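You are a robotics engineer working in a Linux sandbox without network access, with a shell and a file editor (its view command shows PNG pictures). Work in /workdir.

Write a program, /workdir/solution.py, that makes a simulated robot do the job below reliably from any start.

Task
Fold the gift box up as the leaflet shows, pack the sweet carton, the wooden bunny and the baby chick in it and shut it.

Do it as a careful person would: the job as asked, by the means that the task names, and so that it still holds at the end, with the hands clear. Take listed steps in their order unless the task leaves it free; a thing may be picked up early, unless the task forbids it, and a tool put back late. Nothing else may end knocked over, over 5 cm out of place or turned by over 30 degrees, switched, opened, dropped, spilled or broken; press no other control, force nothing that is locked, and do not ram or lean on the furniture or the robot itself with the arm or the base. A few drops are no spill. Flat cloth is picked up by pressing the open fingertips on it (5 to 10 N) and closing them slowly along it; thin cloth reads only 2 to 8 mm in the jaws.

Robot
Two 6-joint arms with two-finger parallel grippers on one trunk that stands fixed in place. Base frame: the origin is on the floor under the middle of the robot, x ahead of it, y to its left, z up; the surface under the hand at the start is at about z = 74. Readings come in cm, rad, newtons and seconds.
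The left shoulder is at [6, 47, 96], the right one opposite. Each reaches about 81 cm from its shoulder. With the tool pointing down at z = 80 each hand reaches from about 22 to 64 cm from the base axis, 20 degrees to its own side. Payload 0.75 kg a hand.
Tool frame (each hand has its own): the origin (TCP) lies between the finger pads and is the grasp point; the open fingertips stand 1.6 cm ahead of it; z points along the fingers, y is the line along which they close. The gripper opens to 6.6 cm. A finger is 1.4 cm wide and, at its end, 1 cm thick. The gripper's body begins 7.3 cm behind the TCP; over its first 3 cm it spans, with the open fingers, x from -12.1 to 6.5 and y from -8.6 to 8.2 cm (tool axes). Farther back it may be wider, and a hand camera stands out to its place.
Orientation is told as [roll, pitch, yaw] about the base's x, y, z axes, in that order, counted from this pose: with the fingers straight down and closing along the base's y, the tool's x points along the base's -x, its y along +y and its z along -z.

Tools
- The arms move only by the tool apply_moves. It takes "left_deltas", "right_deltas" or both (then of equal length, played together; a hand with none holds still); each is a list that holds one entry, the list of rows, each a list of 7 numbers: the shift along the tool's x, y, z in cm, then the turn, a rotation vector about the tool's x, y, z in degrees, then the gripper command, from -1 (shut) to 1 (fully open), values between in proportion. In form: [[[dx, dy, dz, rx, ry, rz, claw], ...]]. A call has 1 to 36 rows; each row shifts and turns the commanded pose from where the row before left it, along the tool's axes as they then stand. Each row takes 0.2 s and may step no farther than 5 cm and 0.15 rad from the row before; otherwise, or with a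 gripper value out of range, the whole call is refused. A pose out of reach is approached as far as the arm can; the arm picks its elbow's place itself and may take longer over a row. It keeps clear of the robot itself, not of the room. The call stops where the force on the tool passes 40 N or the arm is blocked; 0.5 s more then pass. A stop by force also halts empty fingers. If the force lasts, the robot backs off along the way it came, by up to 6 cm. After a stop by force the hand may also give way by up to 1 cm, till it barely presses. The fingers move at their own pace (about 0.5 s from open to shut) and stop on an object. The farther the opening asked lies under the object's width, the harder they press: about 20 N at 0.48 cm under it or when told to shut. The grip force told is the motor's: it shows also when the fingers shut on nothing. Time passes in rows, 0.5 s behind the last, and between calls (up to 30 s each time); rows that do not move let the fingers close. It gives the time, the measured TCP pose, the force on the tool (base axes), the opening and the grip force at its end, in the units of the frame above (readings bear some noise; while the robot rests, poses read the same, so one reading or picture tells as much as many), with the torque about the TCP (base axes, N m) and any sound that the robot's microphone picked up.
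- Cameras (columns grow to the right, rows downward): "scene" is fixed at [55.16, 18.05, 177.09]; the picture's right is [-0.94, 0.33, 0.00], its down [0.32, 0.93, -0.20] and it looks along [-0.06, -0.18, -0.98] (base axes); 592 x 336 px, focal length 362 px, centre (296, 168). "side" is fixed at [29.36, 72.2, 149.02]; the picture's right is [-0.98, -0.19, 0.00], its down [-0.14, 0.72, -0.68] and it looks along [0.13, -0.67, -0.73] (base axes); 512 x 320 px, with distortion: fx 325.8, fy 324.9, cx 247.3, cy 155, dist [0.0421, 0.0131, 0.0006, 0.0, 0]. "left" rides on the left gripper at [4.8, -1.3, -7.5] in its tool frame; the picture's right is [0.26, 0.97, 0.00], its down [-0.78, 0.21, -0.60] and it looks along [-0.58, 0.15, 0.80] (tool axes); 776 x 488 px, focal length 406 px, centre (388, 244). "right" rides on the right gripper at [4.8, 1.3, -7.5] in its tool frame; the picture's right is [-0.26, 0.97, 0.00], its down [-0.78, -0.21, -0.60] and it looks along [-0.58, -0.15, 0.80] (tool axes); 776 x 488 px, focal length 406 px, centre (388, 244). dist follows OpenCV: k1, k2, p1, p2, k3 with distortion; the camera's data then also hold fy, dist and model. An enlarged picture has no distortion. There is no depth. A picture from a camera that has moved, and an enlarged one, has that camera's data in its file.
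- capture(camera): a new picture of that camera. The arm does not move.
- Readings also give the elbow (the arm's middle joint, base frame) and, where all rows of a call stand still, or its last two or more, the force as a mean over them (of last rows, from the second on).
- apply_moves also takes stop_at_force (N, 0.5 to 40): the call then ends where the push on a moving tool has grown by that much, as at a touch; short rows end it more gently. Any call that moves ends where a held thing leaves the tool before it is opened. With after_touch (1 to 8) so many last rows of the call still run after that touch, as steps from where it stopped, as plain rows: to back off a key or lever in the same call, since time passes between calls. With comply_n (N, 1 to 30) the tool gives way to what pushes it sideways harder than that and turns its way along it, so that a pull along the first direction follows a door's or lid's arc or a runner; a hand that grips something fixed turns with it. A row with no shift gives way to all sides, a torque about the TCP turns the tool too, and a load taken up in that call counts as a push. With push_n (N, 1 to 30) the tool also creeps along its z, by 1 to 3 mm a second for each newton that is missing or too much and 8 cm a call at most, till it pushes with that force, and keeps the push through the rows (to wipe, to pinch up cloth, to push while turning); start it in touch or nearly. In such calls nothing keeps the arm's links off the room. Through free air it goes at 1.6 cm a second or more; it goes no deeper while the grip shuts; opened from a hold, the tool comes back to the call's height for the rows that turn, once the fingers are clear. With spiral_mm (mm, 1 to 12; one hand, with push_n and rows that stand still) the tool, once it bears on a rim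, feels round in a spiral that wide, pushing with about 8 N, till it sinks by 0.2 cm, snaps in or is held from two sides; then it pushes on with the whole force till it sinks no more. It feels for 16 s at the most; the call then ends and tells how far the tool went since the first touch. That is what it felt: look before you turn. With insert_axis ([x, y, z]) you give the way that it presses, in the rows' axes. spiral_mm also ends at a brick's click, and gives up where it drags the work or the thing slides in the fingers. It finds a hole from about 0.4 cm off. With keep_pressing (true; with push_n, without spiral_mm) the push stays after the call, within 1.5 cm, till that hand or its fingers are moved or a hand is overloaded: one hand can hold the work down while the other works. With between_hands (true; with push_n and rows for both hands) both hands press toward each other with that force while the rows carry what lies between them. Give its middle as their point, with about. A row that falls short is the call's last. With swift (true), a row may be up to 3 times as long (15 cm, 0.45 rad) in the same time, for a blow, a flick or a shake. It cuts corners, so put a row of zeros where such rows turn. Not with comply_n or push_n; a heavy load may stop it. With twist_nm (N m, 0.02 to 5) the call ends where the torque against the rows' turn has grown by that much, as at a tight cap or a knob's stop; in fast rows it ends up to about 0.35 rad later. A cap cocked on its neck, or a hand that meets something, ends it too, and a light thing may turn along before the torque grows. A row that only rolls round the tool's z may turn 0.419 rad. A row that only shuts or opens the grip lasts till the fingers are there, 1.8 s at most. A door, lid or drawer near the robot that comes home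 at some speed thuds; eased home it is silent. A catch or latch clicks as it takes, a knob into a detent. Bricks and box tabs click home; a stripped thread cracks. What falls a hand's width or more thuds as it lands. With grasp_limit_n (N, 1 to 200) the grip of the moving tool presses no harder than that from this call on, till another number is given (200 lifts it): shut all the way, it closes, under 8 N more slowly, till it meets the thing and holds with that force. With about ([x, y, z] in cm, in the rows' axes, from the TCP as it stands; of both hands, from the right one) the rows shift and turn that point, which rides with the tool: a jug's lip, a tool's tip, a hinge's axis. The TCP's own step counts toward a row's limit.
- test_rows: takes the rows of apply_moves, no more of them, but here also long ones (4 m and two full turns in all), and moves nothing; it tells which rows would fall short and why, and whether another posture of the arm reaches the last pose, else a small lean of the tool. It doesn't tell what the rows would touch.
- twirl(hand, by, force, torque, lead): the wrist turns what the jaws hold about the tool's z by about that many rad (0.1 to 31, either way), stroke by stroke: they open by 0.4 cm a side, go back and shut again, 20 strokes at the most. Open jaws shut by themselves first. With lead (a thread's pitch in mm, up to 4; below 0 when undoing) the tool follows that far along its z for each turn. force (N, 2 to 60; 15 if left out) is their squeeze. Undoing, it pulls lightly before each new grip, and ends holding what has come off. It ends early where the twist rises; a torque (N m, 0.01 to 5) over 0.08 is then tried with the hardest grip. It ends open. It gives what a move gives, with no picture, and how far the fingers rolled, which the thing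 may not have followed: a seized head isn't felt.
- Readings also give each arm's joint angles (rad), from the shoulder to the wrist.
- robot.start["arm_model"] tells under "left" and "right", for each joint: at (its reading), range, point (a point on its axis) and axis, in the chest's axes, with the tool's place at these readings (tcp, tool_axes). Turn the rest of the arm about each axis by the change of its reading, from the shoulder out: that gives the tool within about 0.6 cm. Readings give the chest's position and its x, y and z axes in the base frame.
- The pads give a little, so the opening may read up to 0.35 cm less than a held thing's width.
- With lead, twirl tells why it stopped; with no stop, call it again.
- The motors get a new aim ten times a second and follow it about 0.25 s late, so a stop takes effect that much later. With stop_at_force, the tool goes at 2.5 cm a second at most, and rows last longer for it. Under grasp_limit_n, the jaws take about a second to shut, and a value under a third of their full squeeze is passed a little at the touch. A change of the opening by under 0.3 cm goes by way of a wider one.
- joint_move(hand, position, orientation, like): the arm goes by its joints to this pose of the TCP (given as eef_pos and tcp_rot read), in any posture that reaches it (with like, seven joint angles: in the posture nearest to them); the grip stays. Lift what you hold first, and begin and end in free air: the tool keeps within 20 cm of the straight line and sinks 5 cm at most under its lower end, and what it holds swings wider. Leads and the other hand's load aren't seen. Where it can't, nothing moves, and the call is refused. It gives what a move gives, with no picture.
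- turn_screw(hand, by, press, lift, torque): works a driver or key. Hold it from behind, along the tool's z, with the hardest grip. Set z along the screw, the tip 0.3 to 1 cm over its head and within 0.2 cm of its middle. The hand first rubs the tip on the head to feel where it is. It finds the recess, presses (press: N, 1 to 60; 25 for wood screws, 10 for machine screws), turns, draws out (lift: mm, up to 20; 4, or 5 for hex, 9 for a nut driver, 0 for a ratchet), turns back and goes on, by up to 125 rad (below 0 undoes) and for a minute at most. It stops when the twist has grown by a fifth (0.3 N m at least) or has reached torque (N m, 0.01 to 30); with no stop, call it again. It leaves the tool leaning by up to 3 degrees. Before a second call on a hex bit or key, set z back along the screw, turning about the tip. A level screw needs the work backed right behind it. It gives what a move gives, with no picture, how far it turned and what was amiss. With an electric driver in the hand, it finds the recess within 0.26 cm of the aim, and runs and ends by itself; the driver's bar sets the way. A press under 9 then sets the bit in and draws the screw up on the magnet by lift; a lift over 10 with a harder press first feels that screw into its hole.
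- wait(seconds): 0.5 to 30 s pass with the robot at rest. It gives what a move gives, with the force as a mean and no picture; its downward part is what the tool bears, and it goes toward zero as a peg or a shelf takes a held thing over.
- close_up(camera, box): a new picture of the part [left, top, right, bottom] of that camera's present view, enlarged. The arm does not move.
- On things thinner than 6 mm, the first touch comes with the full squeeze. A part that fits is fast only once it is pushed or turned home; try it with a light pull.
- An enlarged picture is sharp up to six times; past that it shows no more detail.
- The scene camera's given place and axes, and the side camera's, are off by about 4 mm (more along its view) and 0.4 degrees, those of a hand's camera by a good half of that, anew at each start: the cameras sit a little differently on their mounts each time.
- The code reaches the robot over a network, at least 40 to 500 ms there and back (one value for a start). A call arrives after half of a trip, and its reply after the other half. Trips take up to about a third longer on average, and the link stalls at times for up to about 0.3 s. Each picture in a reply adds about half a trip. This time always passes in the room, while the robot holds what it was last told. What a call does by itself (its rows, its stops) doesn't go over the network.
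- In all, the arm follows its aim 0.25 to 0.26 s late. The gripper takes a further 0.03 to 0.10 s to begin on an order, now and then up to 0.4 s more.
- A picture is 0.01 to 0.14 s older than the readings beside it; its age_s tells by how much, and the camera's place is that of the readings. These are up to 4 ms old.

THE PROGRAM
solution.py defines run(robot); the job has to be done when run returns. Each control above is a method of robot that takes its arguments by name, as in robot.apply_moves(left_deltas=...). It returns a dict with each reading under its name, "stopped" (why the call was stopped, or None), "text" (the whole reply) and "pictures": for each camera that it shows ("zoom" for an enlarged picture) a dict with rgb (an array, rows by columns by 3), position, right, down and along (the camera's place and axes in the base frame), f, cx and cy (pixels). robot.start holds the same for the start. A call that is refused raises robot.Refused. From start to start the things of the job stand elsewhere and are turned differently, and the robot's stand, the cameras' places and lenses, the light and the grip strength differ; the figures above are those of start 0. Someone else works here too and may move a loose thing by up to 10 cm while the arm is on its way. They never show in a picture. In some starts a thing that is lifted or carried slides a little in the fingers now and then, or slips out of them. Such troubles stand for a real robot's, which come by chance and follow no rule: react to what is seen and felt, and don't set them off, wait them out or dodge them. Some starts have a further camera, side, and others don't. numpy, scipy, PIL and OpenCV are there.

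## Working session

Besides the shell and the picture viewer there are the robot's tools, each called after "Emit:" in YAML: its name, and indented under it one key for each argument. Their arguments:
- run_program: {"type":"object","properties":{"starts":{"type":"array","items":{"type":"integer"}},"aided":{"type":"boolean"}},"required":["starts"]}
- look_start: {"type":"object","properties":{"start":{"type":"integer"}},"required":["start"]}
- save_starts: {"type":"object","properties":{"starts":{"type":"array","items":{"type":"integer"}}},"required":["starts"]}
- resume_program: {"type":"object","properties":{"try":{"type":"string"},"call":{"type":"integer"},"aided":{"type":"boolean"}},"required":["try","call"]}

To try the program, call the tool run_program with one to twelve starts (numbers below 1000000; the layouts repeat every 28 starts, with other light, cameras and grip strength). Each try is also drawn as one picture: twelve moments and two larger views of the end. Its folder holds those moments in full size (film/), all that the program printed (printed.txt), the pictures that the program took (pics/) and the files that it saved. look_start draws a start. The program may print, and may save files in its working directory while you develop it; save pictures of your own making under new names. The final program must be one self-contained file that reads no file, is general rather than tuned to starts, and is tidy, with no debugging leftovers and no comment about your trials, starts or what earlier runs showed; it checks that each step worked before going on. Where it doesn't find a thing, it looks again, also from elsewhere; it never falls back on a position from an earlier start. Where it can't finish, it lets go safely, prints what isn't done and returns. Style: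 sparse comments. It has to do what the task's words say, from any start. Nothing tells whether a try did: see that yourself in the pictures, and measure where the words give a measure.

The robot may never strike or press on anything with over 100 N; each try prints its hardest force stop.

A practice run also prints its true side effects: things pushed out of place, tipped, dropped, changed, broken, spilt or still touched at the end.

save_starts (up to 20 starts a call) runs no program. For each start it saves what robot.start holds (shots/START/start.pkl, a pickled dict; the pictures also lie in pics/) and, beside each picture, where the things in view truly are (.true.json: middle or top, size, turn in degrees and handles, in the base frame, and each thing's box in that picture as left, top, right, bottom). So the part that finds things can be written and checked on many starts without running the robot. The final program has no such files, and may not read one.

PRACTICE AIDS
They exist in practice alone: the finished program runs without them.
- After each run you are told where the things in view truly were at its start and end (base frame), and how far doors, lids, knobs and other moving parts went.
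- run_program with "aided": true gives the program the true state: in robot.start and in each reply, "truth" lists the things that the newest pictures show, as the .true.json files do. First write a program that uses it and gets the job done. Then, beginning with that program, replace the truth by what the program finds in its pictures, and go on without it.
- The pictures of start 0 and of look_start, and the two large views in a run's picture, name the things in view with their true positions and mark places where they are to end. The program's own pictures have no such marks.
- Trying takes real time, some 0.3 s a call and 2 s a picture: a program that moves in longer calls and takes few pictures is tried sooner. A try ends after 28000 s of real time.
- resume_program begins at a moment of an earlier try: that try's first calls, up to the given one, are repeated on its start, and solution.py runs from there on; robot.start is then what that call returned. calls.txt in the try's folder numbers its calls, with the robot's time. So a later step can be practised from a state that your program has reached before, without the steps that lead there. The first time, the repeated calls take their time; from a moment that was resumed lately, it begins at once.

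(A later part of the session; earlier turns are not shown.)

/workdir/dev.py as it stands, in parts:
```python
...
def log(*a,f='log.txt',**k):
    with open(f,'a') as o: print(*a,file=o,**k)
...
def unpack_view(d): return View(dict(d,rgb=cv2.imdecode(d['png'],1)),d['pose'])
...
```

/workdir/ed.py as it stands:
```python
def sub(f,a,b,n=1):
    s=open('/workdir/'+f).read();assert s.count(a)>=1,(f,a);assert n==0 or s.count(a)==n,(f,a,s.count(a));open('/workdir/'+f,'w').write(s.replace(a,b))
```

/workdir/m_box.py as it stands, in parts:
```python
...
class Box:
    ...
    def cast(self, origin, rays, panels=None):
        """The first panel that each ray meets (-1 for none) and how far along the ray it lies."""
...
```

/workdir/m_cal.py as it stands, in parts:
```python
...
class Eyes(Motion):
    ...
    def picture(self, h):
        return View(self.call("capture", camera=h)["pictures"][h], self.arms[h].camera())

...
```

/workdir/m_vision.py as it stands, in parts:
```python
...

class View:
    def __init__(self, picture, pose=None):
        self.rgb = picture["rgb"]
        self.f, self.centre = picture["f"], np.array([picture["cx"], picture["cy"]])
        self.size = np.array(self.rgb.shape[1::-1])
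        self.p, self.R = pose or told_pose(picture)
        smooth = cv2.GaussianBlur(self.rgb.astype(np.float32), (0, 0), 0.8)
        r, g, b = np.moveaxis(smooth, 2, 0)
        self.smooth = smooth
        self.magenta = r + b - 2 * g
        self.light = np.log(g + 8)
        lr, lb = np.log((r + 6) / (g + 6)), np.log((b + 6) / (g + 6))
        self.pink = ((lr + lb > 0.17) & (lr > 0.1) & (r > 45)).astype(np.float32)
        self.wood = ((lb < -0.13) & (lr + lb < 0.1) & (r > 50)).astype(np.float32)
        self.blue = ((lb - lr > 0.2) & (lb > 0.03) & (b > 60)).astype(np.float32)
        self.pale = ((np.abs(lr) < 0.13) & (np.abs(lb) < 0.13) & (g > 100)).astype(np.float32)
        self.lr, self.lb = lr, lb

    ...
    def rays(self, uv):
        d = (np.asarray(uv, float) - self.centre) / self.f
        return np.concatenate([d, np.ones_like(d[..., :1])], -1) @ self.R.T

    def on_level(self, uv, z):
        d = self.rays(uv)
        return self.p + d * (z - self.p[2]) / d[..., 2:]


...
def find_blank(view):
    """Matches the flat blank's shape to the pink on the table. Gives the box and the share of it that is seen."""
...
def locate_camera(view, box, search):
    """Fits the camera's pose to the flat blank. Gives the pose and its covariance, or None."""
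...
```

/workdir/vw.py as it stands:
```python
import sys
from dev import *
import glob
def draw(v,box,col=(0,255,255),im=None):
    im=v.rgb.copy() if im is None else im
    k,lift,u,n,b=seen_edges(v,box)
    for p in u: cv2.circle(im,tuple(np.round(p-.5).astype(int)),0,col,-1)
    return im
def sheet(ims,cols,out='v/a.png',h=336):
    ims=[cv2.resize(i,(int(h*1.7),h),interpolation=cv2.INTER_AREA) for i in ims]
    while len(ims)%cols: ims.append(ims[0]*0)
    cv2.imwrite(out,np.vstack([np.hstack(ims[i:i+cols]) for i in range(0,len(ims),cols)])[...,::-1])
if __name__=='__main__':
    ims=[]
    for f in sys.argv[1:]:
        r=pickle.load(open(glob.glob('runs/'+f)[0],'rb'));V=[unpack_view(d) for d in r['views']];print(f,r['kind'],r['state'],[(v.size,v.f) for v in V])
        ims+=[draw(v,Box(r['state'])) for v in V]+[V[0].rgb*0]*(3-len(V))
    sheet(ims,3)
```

```bash
cd /workdir && grep -n "" runs/068_start30/verbose.txt | sed -n 1,75p | cut -d: -f2- | cut -c1-110; echo; sed -n 1,42p runs/068_start4/verbose.txt | cut -c1-110
```

```text
   5 l travel box(28.3 2.4 -25)

41 85s cpu23 2m lift the back wall:
   chose left 0.4 [36.1] [ 1.8  2.9 23.4 18.6]
   chose right 1.3 [14.] [-1.  5. 70. 47.]
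   42 r travel box(27.7 2.5 -25) carton(24.6 -20.6 1.4 -39 t0) bunny(19.8 -27.3 1.2 -129 t0) chick(14.4 -33.3 
   46 l -1.2 4.9 0.61 e -0.2 -0.1 -0.1 f -1 1 20 g6.6  
 -> box(27.7 2.5 -25)
   chose right 1.8 [14.] []
   53 r 23.6 -9.9 0.34 e -0.1 0.0 0.1 f 0 -1 8 g0.0  
   54 r 23.5 -8.5 0.35 e -0.3 0.3 0.0 f -2 -5 2 g0.0  
   55 r 23.5 -8.3 0.34 e -0.2 0.2 0.0 f -4 -6 1 g0.0  
   56 r 22.6 -8.1 6.22 e -0.2 0.4 0.1 f 4 2 -2 g0.0 Ba13 Li10 
   58 r 23.6 -11.0 1.89 e -0.0 0.0 -0.0 f 3 4 -2 g0.0 Ba0 Li-0 
   60 r 23.7 -9.9 0.34 e 0.0 0.1 0.1 f -3 -5 5 g0.0  
   61 r 23.2 -8.3 0.36 e -0.6 0.5 0.0 f -2 -3 2 g0.0  
   62 r 23.2 -8.1 0.35 e -0.5 0.2 0.0 f -5 -6 3 g0.0  
   63 r 18.7 -7.4 12.51 e -0.4 0.5 0.3 f 0 -0 -2 g0.0  
   65 r 21.6 -10.5 8.73 e -0.0 0.1 -0.0 f 3 3 -1 g0.0  
 -> 

70 144s cpu26 4m lift the back wall:
   chose right 1.8 [14.] []
   73 r 23.7 -10.0 0.36 e -0.0 -0.1 0.1 f -3 -3 8 g0.0  
   74 r 23.3 -8.4 0.36 e -0.5 0.4 -0.0 f -4 -6 2 g0.0  
   75 r 23.4 -8.0 0.37 e -0.3 0.3 0.0 f -5 -7 1 g0.0 box(28.0 2.6 -23) 
   76 r 22.4 -7.8 6.27 e -0.3 0.6 0.2 f 3 2 -4 g0.0 Ba14 Li10 
   78 r 23.6 -10.8 1.93 e -0.0 0.1 -0.0 f 3 3 -1 g0.0 Ba1 Li-1 
   80 r 23.8 -9.7 0.34 e 0.1 0.2 0.1 f -1 -1 7 g0.0  
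   81 r 23.4 -8.4 0.34 e -0.3 0.4 -0.0 f -5 -6 4 g0.0  
   82 r 23.0 -7.7 0.44 e -0.7 0.7 0.1 f -4 -3 1 g0.0  
   83 r 18.7 -7.3 12.63 e -0.4 0.7 0.4 f 0 0 -2 g0.0  
   85 r 21.6 -10.7 8.72 e 0.1 0.0 -0.0 f 4 2 -1 g0.0  
 -> box(28.1 2.6 -22)

90 184s cpu27 6m lift the back wall:
   chose right 1.8 [14.] []
   93 r 23.7 -10.0 0.34 e -0.0 -0.1 0.1 f -1 -2 10 g0.0  
   94 r 23.5 -8.5 0.35 e -0.2 0.3 0.0 f -4 -7 3 g0.0  
   95 r 23.5 -8.5 0.36 e -0.2 0.1 0.0 f -4 -8 4 g0.0  
   96 r 22.3 -7.8 6.34 e -0.4 0.7 0.3 f 4 3 -3 g0.0 box(28.2 2.6 -21) 
   98 r 23.7 -11.0 1.95 e 0.0 0.0 0.0 f 4 3 -2 g0.0  
   100 r 23.8 -9.8 0.36 e 0.0 0.1 0.1 f -3 -4 6 g0.0  
   101 r 23.6 -8.9 0.35 e -0.1 -0.1 -0.0 f -3 -5 4 g0.0  
   102 r 23.3 -8.5 0.35 e -0.4 0.3 -0.0 f -4 -4 2 g0.0  
   103 r 18.8 -8.0 12.42 e -0.3 0.4 0.2 f -1 -1 -3 g0.0  
   105 r 21.6 -11.1 8.74 e -0.0 0.0 -0.0 f 2 4 -1 g0.0  
 -> 

110 224s cpu27 7m lift the back wall:
   chose right 1.8 [14.] []
   113 r 23.7 -10.1 0.35 e -0.0 -0.1 0.1 f -1 -3 9 g0.0  
   114 r 23.5 -8.6 0.35 e -0.2 0.2 0.0 f -4 -9 4 g0.0  
   115 r 23.6 -8.5 0.35 e -0.1 0.1 -0.0 f -6 -7 2 g0.0  
   116 r 22.6 -8.2 6.14 e -0.2 0.4 0.1 f 3 2 -2 g0.0 Ba13 Li10 
   118 r 23.7 -11.1 1.81 e 0.1 0.0 -0.1 f 3 3 -1 g0.0 Ba0 Li-0 
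   120 r 23.8 -9.9 0.34 e 0.1 -0.0 0.1 f -3 -3 9 g0.0  
   121 r 23.8 -8.8 0.37 e 0.0 0.0 0.0 f -4 -5 6 g0.0  
   122 r 23.8 -8.7 0.37 e 0.0 0.1 0.0 f -3 -6 4 g0.0  
   123 r 18.7 -7.9 12.45 e -0.4 0.6 0.2 f 0 0 -2 g0.0  
   125 r 21.6 -11.0 8.64 e 0.0 0.1 -0.1 f 3 3 -0 g0.0  
 -> box(28.4 2.7 -20)

130 264s cpu28 8m lift the back wall:
   chose right 1.7 [14.] []
   133 r 23.6 -10.0 0.36 e -0.1 -0.1 0.1 f -2 -2 10 g0.0  
   134 r 23.5 -8.6 0.34 e -0.2 0.2 -0.0 f -3 -6 5 g0.0  
   135 r 23.6 -8.4 0.36 e -0.2 0.2 0.0 f -6 -9 4 g0.0  
   136 r 22.6 -8.1 6.16 e -0.2 0.5 0.1 f 4 1 -2 g0.0 Ba14 Li10 box(28.5 2.7 -19) 
   138 r 23.6 -11.1 1.90 e -0.1 0.0 -0.0 f 4 3 -3 g0.0 Ba1 Li-1 
   140 r 23.8 -9.9 0.36 e 0.0 0.0 0.1 f -6 -5 10 g0.0  
   141 r 23.4 -8.4 0.35 e -0.3 0.4 -0.0 f -3 -5 2 g0.0  
   142 r 23.3 -8.1 0.36 e -0.4 0.3 -0.0 f -7 -6 4 g0.0  
   143 r 18.6 -7.3 12.53 e -0.5 0.7 0.3 f -0 0 -3 g0.0 Ba5 
   145 r 21.6 -10.6 8.63 e 0.0 0.1 -0.1 f 3 3 -2 g0.0  

   5 l travel box(36.9 14.2 -1)

41 80s cpu23 2m lift the back wall:
   chose left 1.0 [17.7] [-3.3  3.9 41.8 44.1]
   42 l travel carton(25.5 -36.9 1.4 -143 t0) bunny(20.1 -30.7 1.2 127 t0) chick(15.6 -24.0 2.0 -143 t0)
   46 r -3.1 -4.0 0.56 e 0.1 -0.1 -0.1 f 4 2 17 g6.6  
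 -> box(36.8 14.2 0)
   chose left 1.0 [17.7] []
   55 l 23.6 10.0 0.27 e -0.1 0.0 -0.0 f 0 -1 10 g0.0  
   56 l 23.6 8.7 0.29 e -0.1 -0.1 0.0 f -6 8 4 g0.0  
   57 l 23.6 8.7 0.29 e -0.1 -0.0 0.0 f -6 7 3 g0.0  
   58 l 22.2 7.3 6.46 e -0.5 -1.4 0.5 f 5 -3 -2 g0.0  
   60 l 23.7 11.1 1.96 e 0.0 -0.1 0.1 f 5 -2 -2 g0.0  
   62 l 23.7 9.8 0.30 e -0.0 -0.1 0.0 f -1 1 5 g0.0  
   63 l 23.4 8.2 0.30 e -0.3 -0.7 -0.0 f -4 5 3 g0.0  
   64 l 23.5 8.1 0.29 e -0.3 -0.1 -0.0 f -6 6 4 g0.0  
   65 l 18.9 7.4 12.07 e -0.2 -0.5 -0.1 f 6 0 -3 g0.0 Ba39 Li11 
   67 l 21.4 10.6 8.68 e -0.2 0.1 -0.0 f 5 -3 -1 g0.0 Ba13 Li-1 
 -> Ba13 box(37.1 14.0 -2)

72 141s cpu24 4m raise the back wall:
   73 r -3.4 -3.8 1.82 e -0.0 0.0 -0.1 f 2 4 -3 g6.6 box(37.1 14.0 -2 z74.6 t6) 
   74 r travel box(37.3 14.0 -2 z75.3 t13)
   chose left 0.1 [ -9.1  39.5 104.4   0.   48.1  89.5] [  0.   18.5   0.   16.8 -90. ]
   chose right -2.0 [-52.1  52.4  61.5 -24.5  57.1  65.6] [ 0.  18.5  0.  34.7 90. ]
   75 r travel box(37.2 14.0 -2 z74.8 t8)
   78 r -0.2 -18.5 0.25 e -0.2 -0.1 -0.2 f -1 -2 22 g6.6 box(37.1 14.0 -2) 
 -> 
   chose left -0.1 [-11.1  35.9 100.2  -0.   47.1  89.3] []
   85 l 5.1 5.1 17.79 e 0.1 0.1 -0.0 f 5 -2 -2 g0.0 Ba91 Li9 RT4 RI4 box(37.2 13.9 -3 z76.0 t7) 
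   87 l 20.0 11.1 10.38 e 0.2 0.1 -0.1 f 6 -2 -2 g0.0 Ba44 Li1 RT-1 RI1 box(37.2 14.0 -3) 
 -> Ba44

92 188s cpu28 6m raise the back wall:
   chose left 0.9 [ 1.2 43.9  5.1  1.2 21.8 -8.5] []
   95 l -8.4 5.2 11.16 e 0.1 0.2 -0.0 f 2 0 2 g0.0 Li8 
   97 l 12.7 11.3 16.21 e 0.1 0.3 -0.1 f 6 -2 -1 g0.0 Ba79 Li1 
 -> Ba79

102 218s cpu29 7m move the box for the front wall:
   103 r -0.3 -18.6 1.20 e -0.3 -0.1 -0.4 f -1 1 -3 g6.6  
   chose left 2.7 [55.  5.] []
```

View /workdir/runs/068_start1/film.png

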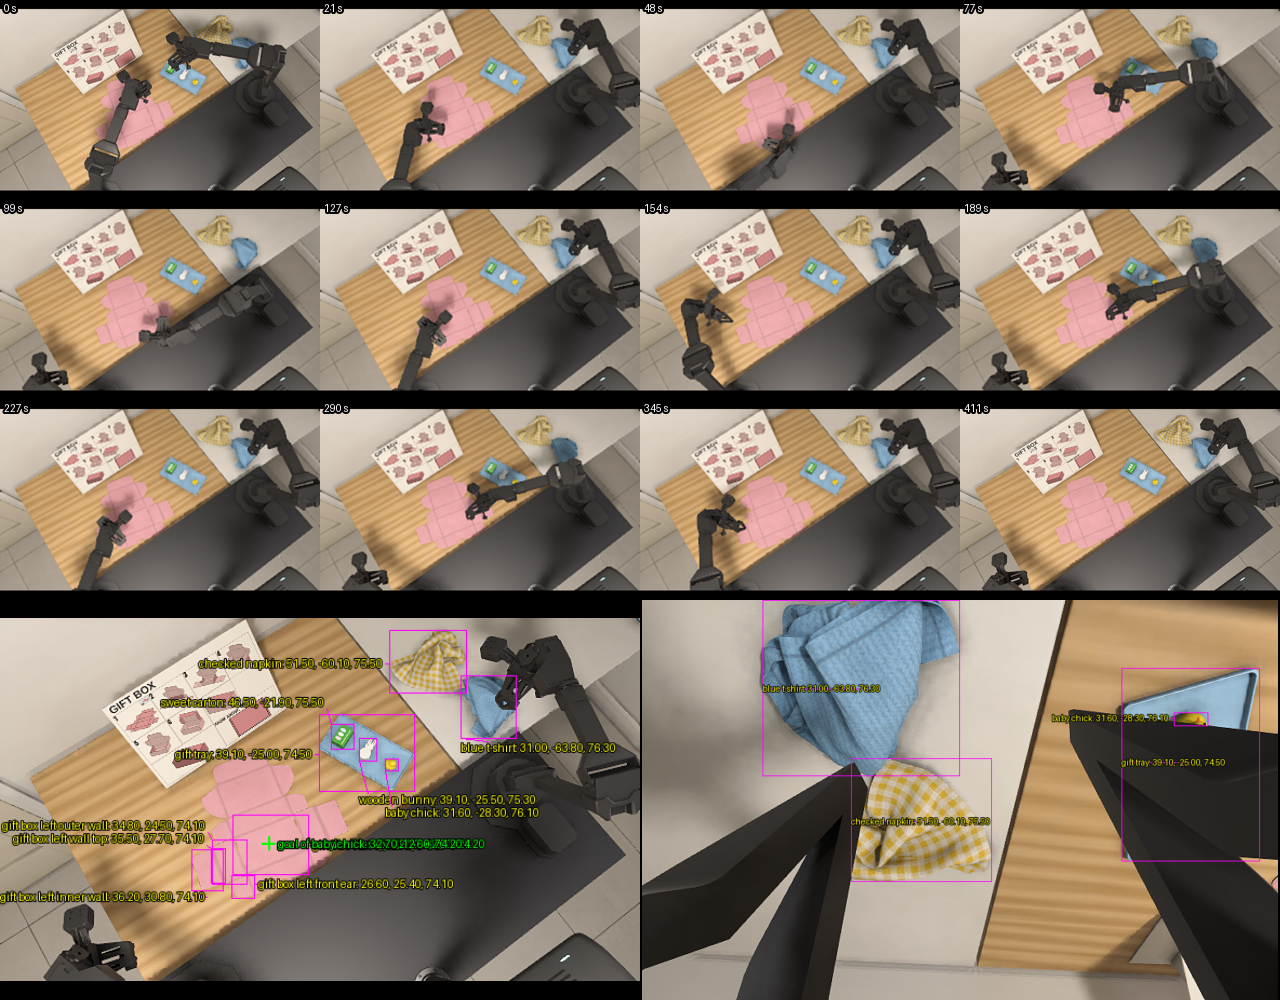

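```bash
cd /workdir && ls runs/068_start1/pics | head -8; grep -v apply_moves runs/068_start1/calls.txt | head -24 | cut -c1-120; cat > c1.py <<'E'
from vw import *
import json
from PIL import Image
def load(f):
    j=json.load(open(f[:-4]+'.json'));j['rgb']=np.array(Image.open(f).convert('RGB'));return j
F=sorted(glob.glob('runs/068_start1/pics/*.png'));Zs=[f for f in F if 'zoom' in f]
print({k:v for k,v in load(Zs[0]).items() if k!='rgb'})
v=View(load(Zs[0]));box,sh=find_blank(v);print(box.state[:3],sh)
import m_vision
ls=m_vision.least_squares
def spy(*a,**k):
    r=ls(*a,**k);spy.r=r;return r
m_vision.least_squares=spy
ims=[]
for f in F[4:26]:
    v=View(load(f));r=locate_camera(v,box,20 if 'zoom' in f else 100);e=np.abs(spy.r.fun);print(f[-16:],bool(r),len(e),'%.2f %.2f'%(np.median(e),np.percentile(e,85)))
    if not r: ims.append(draw(v,box,(0,0,255)))
sheet(ims[:4],2,h=450)
E
python c1.py; sed -n '/fold the front/,$p' runs/068_start21/verbose.txt | head -12 | cut -c1-200
```

```text
000_left.json
000_left.png
000_right.json
000_right.png
000_scene.json
000_scene.png
000_side.json
000_side.png
3 7.8 s close_up
4 8.5 s close_up
6 12.8 s capture
8 16.7 s capture
10 20.9 s capture
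12 25.0 s capture
14 29.1 s capture
16 33.5 s capture
18 39.2 s capture
20 43.8 s capture
22 48.5 s capture
24 54.2 s capture
26 59.2 s capture
28 62.6 s capture
31 72.7 s capture
33 77.0 s capture
35 80.9 s capture
37 84.6 s capture
39 91.0 s capture
41 95.2 s capture
43 99.3 s capture
45 104.2 s capture
47 109.6 s close_up
48 110.2 s close_up
{'position': [3.79, 15.65, 210.26], 'right': [-0.5718, -0.8204, 0.0], 'down': [-0.7901, 0.5507, -0.2691], 'along': [0.2207, -0.1539, -0.9631], 'f': 474.3, 'cx': 304.1, 'cy': 169.5, 'age_s': 0.035}
[ 32.5  12.5 -12. ] 0.94987524
ics/004_zoom.png True 263 0.03 0.07
ics/005_zoom.png True 267 0.02 0.05
ics/007_left.png False 267 0.02 0.05
ics/010_left.png False 267 0.02 0.05
ics/013_left.png False 267 0.02 0.05
ics/015_left.png False 267 0.02 0.05
ics/018_left.png False 267 0.02 0.05
ics/020_left.png False 267 0.02 0.05
ics/023_left.png False 267 0.02 0.05
ics/025_left.png False 267 0.02 0.05
ics/028_left.png False 267 0.02 0.05
ics/031_left.png False 267 0.02 0.05
ics/033_left.png False 267 0.02 0.05
ics/036_left.png False 267 0.02 0.05
cs/040_right.png True 167 0.03 0.08
cs/043_right.png True 143 0.03 0.08
cs/045_right.png True 167 0.03 0.07
cs/048_right.png True 156 0.07 0.37
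cs/051_right.png True 166 0.04 0.36
cs/053_right.png True 160 0.03 0.08
cs/056_right.png True 153 0.04 0.25
cs/058_right.png True 171 0.05 0.45
234 529s cpu38 15m fold the front:
   chose left 1.6 [-35.   -0.1  87.2] []
   238 l -1.3 2.0 3.15 e 0.1 -0.2 0.3 f -2 2 4 g0.0 Fr132 Ba84 box(43.9 16.4 -14) 
   240 l -8.5 2.4 3.89 e -0.2 0.2 -0.2 f -0 2 1 g0.0 Fr78 chick(-0.7 -29.1 2.0 -108 t0) 
 [STOP 241 stopped in row 8 (right hand): the force on the tool passed its limit ]
END stopped in row 8 (right hand): the force on the tool passed its limit at 40 N (the readings are from after the stop); the commanded pose is now the measured one
241 561s cpu40
```

View /workdir/v/a.png

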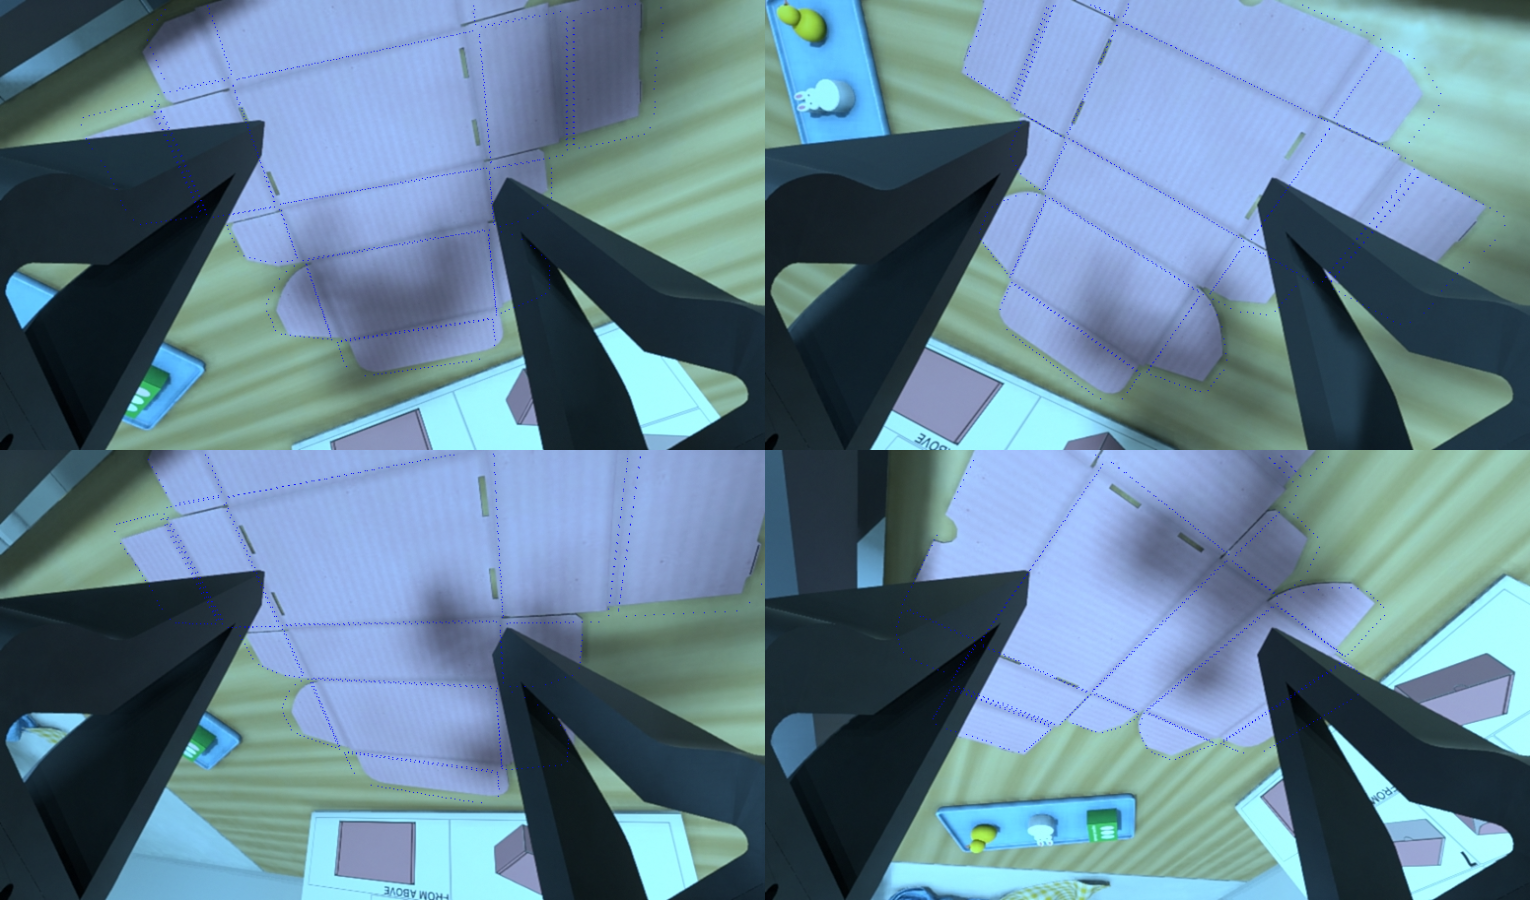

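Emit:
save_starts:
  starts: [1000,1001,1002,1003,1004,1005,1006,1007,1008,1009,1010,1011,1012,1013,1014,1015,1016,1017,1018,1019]

```text
shots/1000: start.pkl, pics/000_scene.true.json, pics/000_right.true.json, pics/000_left.true.json, pics/000_side.true.json
shots/1001: start.pkl, pics/000_scene.true.json, pics/000_right.true.json, pics/000_left.true.json, pics/000_side.true.json
shots/1002: start.pkl, pics/000_scene.true.json, pics/000_right.true.json, pics/000_left.true.json, pics/000_side.true.json
shots/1003: start.pkl, pics/000_scene.true.json, pics/000_right.true.json, pics/000_left.true.json, pics/000_side.true.json
shots/1004: start.pkl, pics/000_scene.true.json, pics/000_right.true.json, pics/000_left.true.json, pics/000_side.true.json
shots/1005: start.pkl, pics/000_scene.true.json, pics/000_right.true.json, pics/000_left.true.json, pics/000_side.true.json
shots/1006: start.pkl, pics/000_scene.true.json, pics/000_right.true.json, pics/000_left.true.json, pics/000_side.true.json
shots/1007: start.pkl, pics/000_scene.true.json, pics/000_right.true.json, pics/000_left.true.json, pics/000_side.true.json
shots/1008: start.pkl, pics/000_scene.true.json, pics/000_right.true.json, pics/000_left.true.json, pics/000_side.true.json
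shots/1009: start.pkl, pics/000_scene.true.json, pics/000_right.true.json, pics/000_left.true.json, pics/000_side.true.json
shots/1010: start.pkl, pics/000_scene.true.json, pics/000_right.true.json, pics/000_left.true.json, pics/000_side.true.json
shots/1011: start.pkl, pics/000_scene.true.json, pics/000_right.true.json, pics/000_left.true.json, pics/000_side.true.json
shots/1012: start.pkl, pics/000_scene.true.json, pics/000_right.true.json, pics/000_left.true.json, pics/000_side.true.json
shots/1013: start.pkl, pics/000_scene.true.json, pics/000_right.true.json, pics/000_left.true.json, pics/000_side.true.json
shots/1014: start.pkl, pics/000_scene.true.json, pics/000_right.true.json, pics/000_left.true.json, pics/000_side.true.json
shots/1015: start.pkl, pics/000_scene.true.json, pics/000_right.true.json, pics/000_left.true.json, pics/000_side.true.json
shots/1016: start.pkl, pics/000_scene.true.json, pics/000_right.true.json, pics/000_left.true.json, pics/000_side.true.json
shots/1017: start.pkl, pics/000_scene.true.json, pics/000_right.true.json, pics/000_left.true.json, pics/000_side.true.json
shots/1018: start.pkl, pics/000_scene.true.json, pics/000_right.true.json, pics/000_left.true.json, pics/000_side.true.json
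shots/1019: start.pkl, pics/000_scene.true.json, pics/000_right.true.json, pics/000_left.true.json, pics/000_side.true.json
```

```bash
cd /workdir && cat > wb.py <<'E'
from vw import *
from PIL import Image
def chroma(rgb):
    s=cv2.GaussianBlur(rgb.astype(np.float32),(0,0),1);return np.dstack([np.log((s[...,0]+6)/(s[...,1]+6)),np.log((s[...,2]+6)/(s[...,1]+6))]),s
def fing(rgb):
    c,s=chroma(rgb);m=np.zeros(rgb.shape[:2],bool);m[300:,:]=1;m&=(s.max(2)<np.percentile(s[300:].max(2),25));return np.median(c[m],0),np.median(s[m][:,1])
np.set_printoptions(precision=2)
for f in sorted(glob.glob('runs/068_start1/pics/*left.png'))[:16:3]: print(f[-14:],*fing(np.array(Image.open(f).convert('RGB'))))
for d in sorted(glob.glob('runs/06[78]_*')):
    rows={}
    for f in sorted(glob.glob(d+'/look_*.pkl'))[::4]:
        r=pickle.load(open(f,'rb'));b=Box(r['state'])
        for dv in r['views']:
            v=unpack_view(dv);cam='S' if v.size[0]<700 else 'L' if v.p[1]>b.state[1] else 'R'
            c,s=chroma(v.rgb);uv=np.argwhere(np.ones(v.size[::-1]//8))[:,::-1]*8+4;lab=b.cast(v.p,v.rays(uv))[0];ok=s[uv[:,1],uv[:,0]].max(1)>90
            P=v.on_level(uv,74);near=(np.hypot(*(P[:,:2]-b.state[:2]).T)<20)&(P[:,0]>24)
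            g=lambda m:np.median(c[uv[m,1],uv[m,0]],0)
            rows.setdefault(cam,[]).append(np.r_[g((lab>=0)&ok),g((lab<0)&ok&near),fing(v.rgb)[0] if cam!='S' else [0,0]])
    for k,x in rows.items(): print(d[5:],k,np.median(x,0),'sd',np.std(x,0).max().round(2))
E
python wb.py 2>&1 | head -80
```

```text
s/000_left.png [-0.5   0.22] 37.42452
s/013_left.png [-0.44  0.16] 26.989155
s/020_left.png [-0.42  0.2 ] 28.823406
s/028_left.png [-0.47  0.2 ] 25.920532
s/036_left.png [-0.5   0.22] 30.36639
s/070_left.png [-0.43  0.16] 30.387283
067_start0 S [ 0.35  0.06  0.23 -0.3   0.    0.  ] sd 0.02
067_start0 L [ 0.36  0.07  0.24 -0.28  0.13 -0.03] sd 0.01
067_start0 R [ 0.35  0.1   0.25 -0.29  0.1  -0.  ] sd 0.02
067_start12 S [ 0.32  0.04  0.22 -0.29  0.    0.  ] sd 0.0
067_start15 S [ 0.28  0.08  0.18 -0.29  0.    0.  ] sd 0.01
067_start15 L [ 0.3   0.08  0.22 -0.31  0.07 -0.04] sd 0.0
067_start21 S [ 0.36  0.01  0.25 -0.34  0.    0.  ] sd 0.01
067_start21 L [ 0.35  0.03  0.25 -0.34  0.08 -0.05] sd 0.0
067_start25 S [ 0.35  0.03  0.21 -0.27  0.    0.  ] sd 0.01
067_start25 L [ 0.36  0.04  0.26 -0.35  0.14 -0.08] sd 0.0
067_start3 S [ 0.27  0.12  0.15 -0.21  0.    0.  ] sd 0.02
067_start3 L [ 0.26  0.13  0.15 -0.24  0.01  0.02] sd 0.01
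067_start3 R [ 0.24  0.14  0.13 -0.21 -0.01  0.04] sd 0.01
067_start30 S [ 0.28  0.14  0.18 -0.21  0.    0.  ] sd 0.0
067_start30 L [ 0.28  0.14  0.19 -0.22  0.08  0.03] sd 0.0
067_start30 R [ 0.28  0.12  0.18 -0.22  0.05  0.04] sd 0.0
067_start33 S [ 0.3   0.07  0.2  -0.27  0.    0.  ] sd 0.01
067_start33 L [ 0.34  0.08  0.23 -0.29  0.12 -0.03] sd 0.0
067_start47 S [ 0.31  0.08  0.19 -0.3   0.    0.  ] sd 0.02
067_start47 L [ 0.29  0.09  0.18 -0.29  0.04 -0.02] sd 0.01
067_start47 R [ 0.36  0.08  0.22 -0.28  0.09 -0.02] sd 0.01
067_start50 S [ 0.3   0.06  0.19 -0.27  0.    0.  ] sd 0.02
067_start50 L [ 0.31  0.04  0.19 -0.26  0.07 -0.06] sd 0.04
067_start50 R [ 0.31  0.09  0.17 -0.27  0.06 -0.05] sd 0.01
067_start7 S [ 0.32  0.07  0.22 -0.25  0.    0.  ] sd 0.01
068_start0 S [ 0.36  0.06  0.23 -0.3   0.    0.  ] sd 0.02
068_start0 L [ 0.36  0.07  0.24 -0.27  0.12 -0.03] sd 0.01
068_start0 R [ 0.36  0.1   0.25 -0.28  0.1  -0.  ] sd 0.01
068_start13 S [ 0.31  0.07  0.18 -0.29  0.    0.  ] sd 0.03
068_start13 L [ 0.31  0.05  0.19 -0.33  0.07 -0.09] sd 0.01
068_start13 R [ 0.37  0.01  0.24 -0.35  0.11 -0.12] sd 0.01
068_start15 S [ 0.29  0.08  0.18 -0.28  0.    0.  ] sd 0.02
068_start15 L [ 0.32  0.07  0.21 -0.31  0.1  -0.06] sd 0.0
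068_start15 R [ 0.33  0.05  0.2  -0.31  0.06 -0.06] sd 0.02
068_start21 S [ 0.36  0.01  0.26 -0.34  0.    0.  ] sd 0.01
068_start21 L [ 0.35  0.06  0.27 -0.34  0.09 -0.05] sd 0.0
068_start24 S [ 0.39  0.01  0.27 -0.35  0.    0.  ] sd 0.02
068_start24 L [ 0.35  0.01  0.22 -0.34  0.11 -0.11] sd 0.01
068_start24 R [ 0.32 -0.    0.23 -0.36  0.11 -0.1 ] sd 0.05
068_start3 S [ 0.27  0.12  0.15 -0.22  0.    0.  ] sd 0.02
068_start3 R [ 0.23  0.14  0.13 -0.21 -0.01  0.04] sd 0.02
068_start3 L [ 0.26  0.13  0.15 -0.23  0.01  0.02] sd 0.02
068_start30 S [ 0.31  0.14  0.19 -0.22  0.    0.  ] sd 0.02
068_start30 R [ 0.32  0.13  0.2  -0.22  0.06  0.03] sd 0.03
068_start30 L [ 0.32  0.14  0.19 -0.21  0.08  0.03] sd 0.01
068_start33 S [ 0.33  0.08  0.2  -0.28  0.    0.  ] sd 0.02
068_start33 L [ 0.35  0.08  0.24 -0.29  0.12 -0.03] sd 0.0
068_start33 R [ 0.35  0.08  0.24 -0.3   0.08 -0.03] sd 0.0
068_start4 S [ 0.38  0.02  0.26 -0.36  0.    0.  ] sd 0.01
068_start4 L [ 0.36  0.05  0.24 -0.33  0.08 -0.04] sd 0.01
068_start4 R [ 0.38  0.03  0.25 -0.35  0.11 -0.09] sd 0.01
068_start47 S [ 0.31  0.09  0.19 -0.3   0.    0.  ] sd 0.02
068_start47 R [ 0.34  0.08  0.22 -0.28  0.09 -0.02] sd 0.01
068_start47 L [ 0.3   0.09  0.18 -0.28  0.05 -0.03] sd 0.01
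068_start50 S [ 0.31  0.06  0.19 -0.27  0.    0.  ] sd 0.02
068_start50 L [ 0.32  0.05  0.19 -0.25  0.08 -0.06] sd 0.01
068_start50 R [ 0.3   0.08  0.18 -0.27  0.06 -0.05] sd 0.01
```

```bash
cd /workdir && python - <<'E'
from ed import sub
f='m_vision.py'
sub(f,'''class View:
    def __init__(self, picture, pose=None):
        self.rgb = picture["rgb"]
''','''def hues(rgb):
    """A picture's red and blue against its green."""
    r, g, b = np.moveaxis(rgb, 2, 0)
    return np.log((r + 6) / (g + 6)), np.log((b + 6) / (g + 6))


def balance(picture):
    """The gains for red, green and blue that give card and table in this picture their usual hues."""
    smooth = cv2.GaussianBlur(picture["rgb"].astype(np.float32), (0, 0), 1.5)
    lit = (smooth.max(2) > 70) & (smooth.max(2) < 250)
    counts = np.histogram2d(*(hue[lit] for hue in hues(smooth)), 150, [(-1.5, 1.5)] * 2)[0]
    counts = cv2.GaussianBlur(counts, (0, 0), 1.3)
    both = counts[6:, 18:] * counts[:-6, :-18]
    red, blue = np.array(np.unravel_index(both.argmax(), both.shape)) * 0.02 - 1.49 - [0.21, -0.29]
    gains = np.exp([-red, 0, -blue])
    return gains / gains.prod() ** (1 / 3)


class View:
    def __init__(self, picture, gains, pose=None):
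        self.gains = np.float32(gains)
''')
sub(f,'self.size = np.array(self.rgb.shape[1::-1])','self.size = np.array(picture["rgb"].shape[1::-1])')
sub(f,'smooth = cv2.GaussianBlur(self.rgb.astype(np.float32), (0, 0), 0.8)','smooth = cv2.GaussianBlur(picture["rgb"].astype(np.float32), (0, 0), 0.8) * self.gains')
sub(f,'lr, lb = np.log((r + 6) / (g + 6)), np.log((b + 6) / (g + 6))\n        self.pink','lr, lb = hues(smooth)\n        self.pink')
E
cat > wb2.py <<'E'
from vw import *
np.set_printoptions(precision=2)
ims=[]
for n in list(range(28))+list(range(1000,1020)):
    S=pickle.load(open(f'shots/{n}/start.pkl','rb'));row=[]
    for c in('scene','left','right'):
        p=S['pictures'][c];g=balance(p);row.append('%5.2f %5.2f m%3d'%(np.log(g[1]/g[0]),np.log(g[1]/g[2]),np.percentile(p['rgb'],75)))
        if n>=1000: ims.append(p['rgb'])
    if n>=1000 or n<3 or any(abs(float(x))>.15 for r in row for x in r.split()[:2]): print(n,*row,sep=' | ')
sheet(ims,9,h=125)
E
python wb2.py
```

```text
0 |  0.00 -0.02 m184 |  0.00 -0.02 m200 |  0.02  0.00 m179
1 | -0.08 -0.04 m186 | -0.46  0.18 m187 |  0.04 -0.12 m187
2 | -0.02  0.02 m173 | -0.02  0.02 m195 | -0.04  0.04 m176
6 | -0.02 -0.02 m165 | -0.02  0.02 m197 | -0.12 -0.38 m188
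10 |  0.02 -0.06 m186 |  0.00 -0.10 m204 | -0.02 -0.50 m204
17 | -0.02 -0.02 m187 |  0.00 -0.02 m192 | -0.06 -0.40 m174
20 |  0.00  0.00 m192 | -0.02  0.00 m170 | -0.04 -0.42 m204
23 |  0.00 -0.02 m171 | -0.06  0.02 m187 | -0.26 -0.08 m255
27 | -0.02 -0.02 m154 | -0.02  0.02 m166 | -0.10 -0.40 m171
1000 |  0.02 -0.04 m154 |  0.00  0.00 m183 | -0.02  0.00 m188
1001 |  0.10 -0.12 m174 |  0.08 -0.12 m175 |  0.02 -0.08 m208
1002 | -0.04  0.06 m153 | -0.06  0.06 m183 |  0.00  0.02 m174
1003 |  0.00 -0.06 m160 | -0.02  0.04 m164 | -0.04  0.04 m156
1004 | -0.04  0.02 m172 | -0.02  0.02 m180 | -0.04  0.00 m190
1005 |  0.06 -0.06 m184 |  0.06 -0.10 m191 |  0.08 -0.08 m227
1006 |  0.00 -0.04 m196 |  0.02 -0.06 m176 | -0.02 -0.06 m175
1007 | -0.06  0.00 m180 |  0.00 -0.02 m215 | -0.02 -0.02 m189
1008 |  0.12 -0.12 m200 |  0.02 -0.06 m179 |  0.00 -0.04 m181
1009 | -0.04  0.00 m161 |  0.00 -0.02 m175 | -0.02 -0.04 m235
1010 |  0.04 -0.06 m194 |  0.06 -0.10 m177 |  0.06 -0.06 m184
1011 |  0.02 -0.06 m166 |  0.00 -0.02 m184 |  0.00 -0.44 m178
1012 |  0.00 -0.04 m151 |  0.02 -0.04 m145 | -0.48  0.00 m180
1013 |  0.00 -0.02 m178 | -0.02  0.00 m173 | -0.04  0.00 m192
1014 |  0.02 -0.10 m173 |  0.02 -0.10 m205 |  0.04 -0.10 m189
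1015 | -0.06 -0.04 m197 | -0.04 -0.04 m253 |  0.00 -0.08 m165
1016 | -0.04  0.00 m179 | -0.04  0.00 m192 | -0.02 -0.02 m182
1017 |  0.02 -0.06 m163 |  0.00 -0.04 m187 |  0.00 -0.04 m182
1018 |  0.00  0.00 m140 |  0.02 -0.02 m157 |  0.06 -0.06 m127
1019 |  0.04 -0.06 m160 |  0.02 -0.02 m176 | -0.10 -0.40 m174
```

View /workdir/v/a.png

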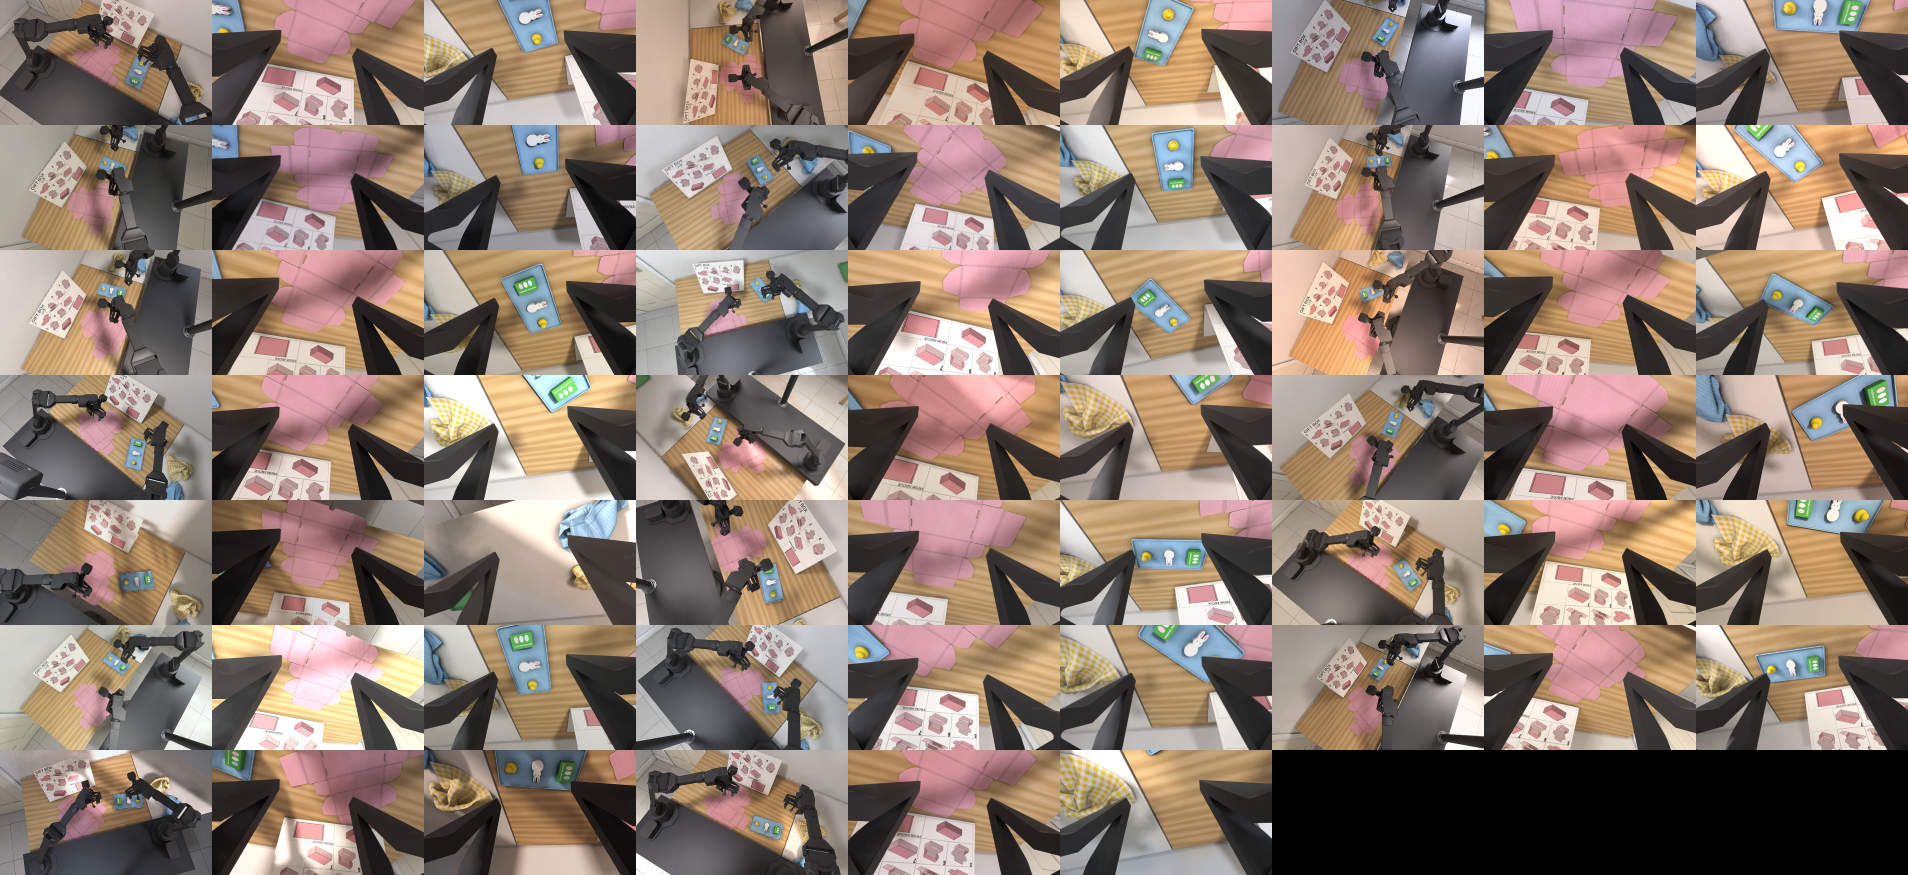

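```bash
cd /workdir && cat > wb3.py <<'E'
from vw import *
ims=[]
for n,c in[(1015,'left'),(1008,'scene'),(1018,'scene'),(1007,'left'),(1,'left'),(1012,'left')]:
    p=pickle.load(open(f'shots/{n}/start.pkl','rb'))['pictures'][c];v=View(p,balance(p))
    ims+=[np.clip(v.smooth,0,255).astype(np.uint8),np.uint8(np.dstack([v.pink,v.wood*.6,v.blue])*255)|np.uint8(v.pale*90)[...,None]]
    if n==1015: print(p['rgb'][100:200:20,300:700:80].tolist())
sheet(ims,4,h=270)
E
python wb3.py
```

```text
[[[255, 231, 244], [252, 218, 227], [248, 187, 195], [211, 153, 159], [175, 140, 98]], [[254, 208, 218], [255, 205, 212], [253, 188, 198], [221, 161, 167], [209, 175, 126]], [[250, 186, 195], [255, 189, 198], [255, 191, 201], [214, 156, 164], [241, 200, 140]], [[230, 168, 177], [254, 192, 202], [253, 203, 214], [254, 198, 206], [253, 221, 160]], [[235, 172, 181], [255, 195, 205], [255, 232, 245], [255, 217, 229], [252, 235, 248]]]
```

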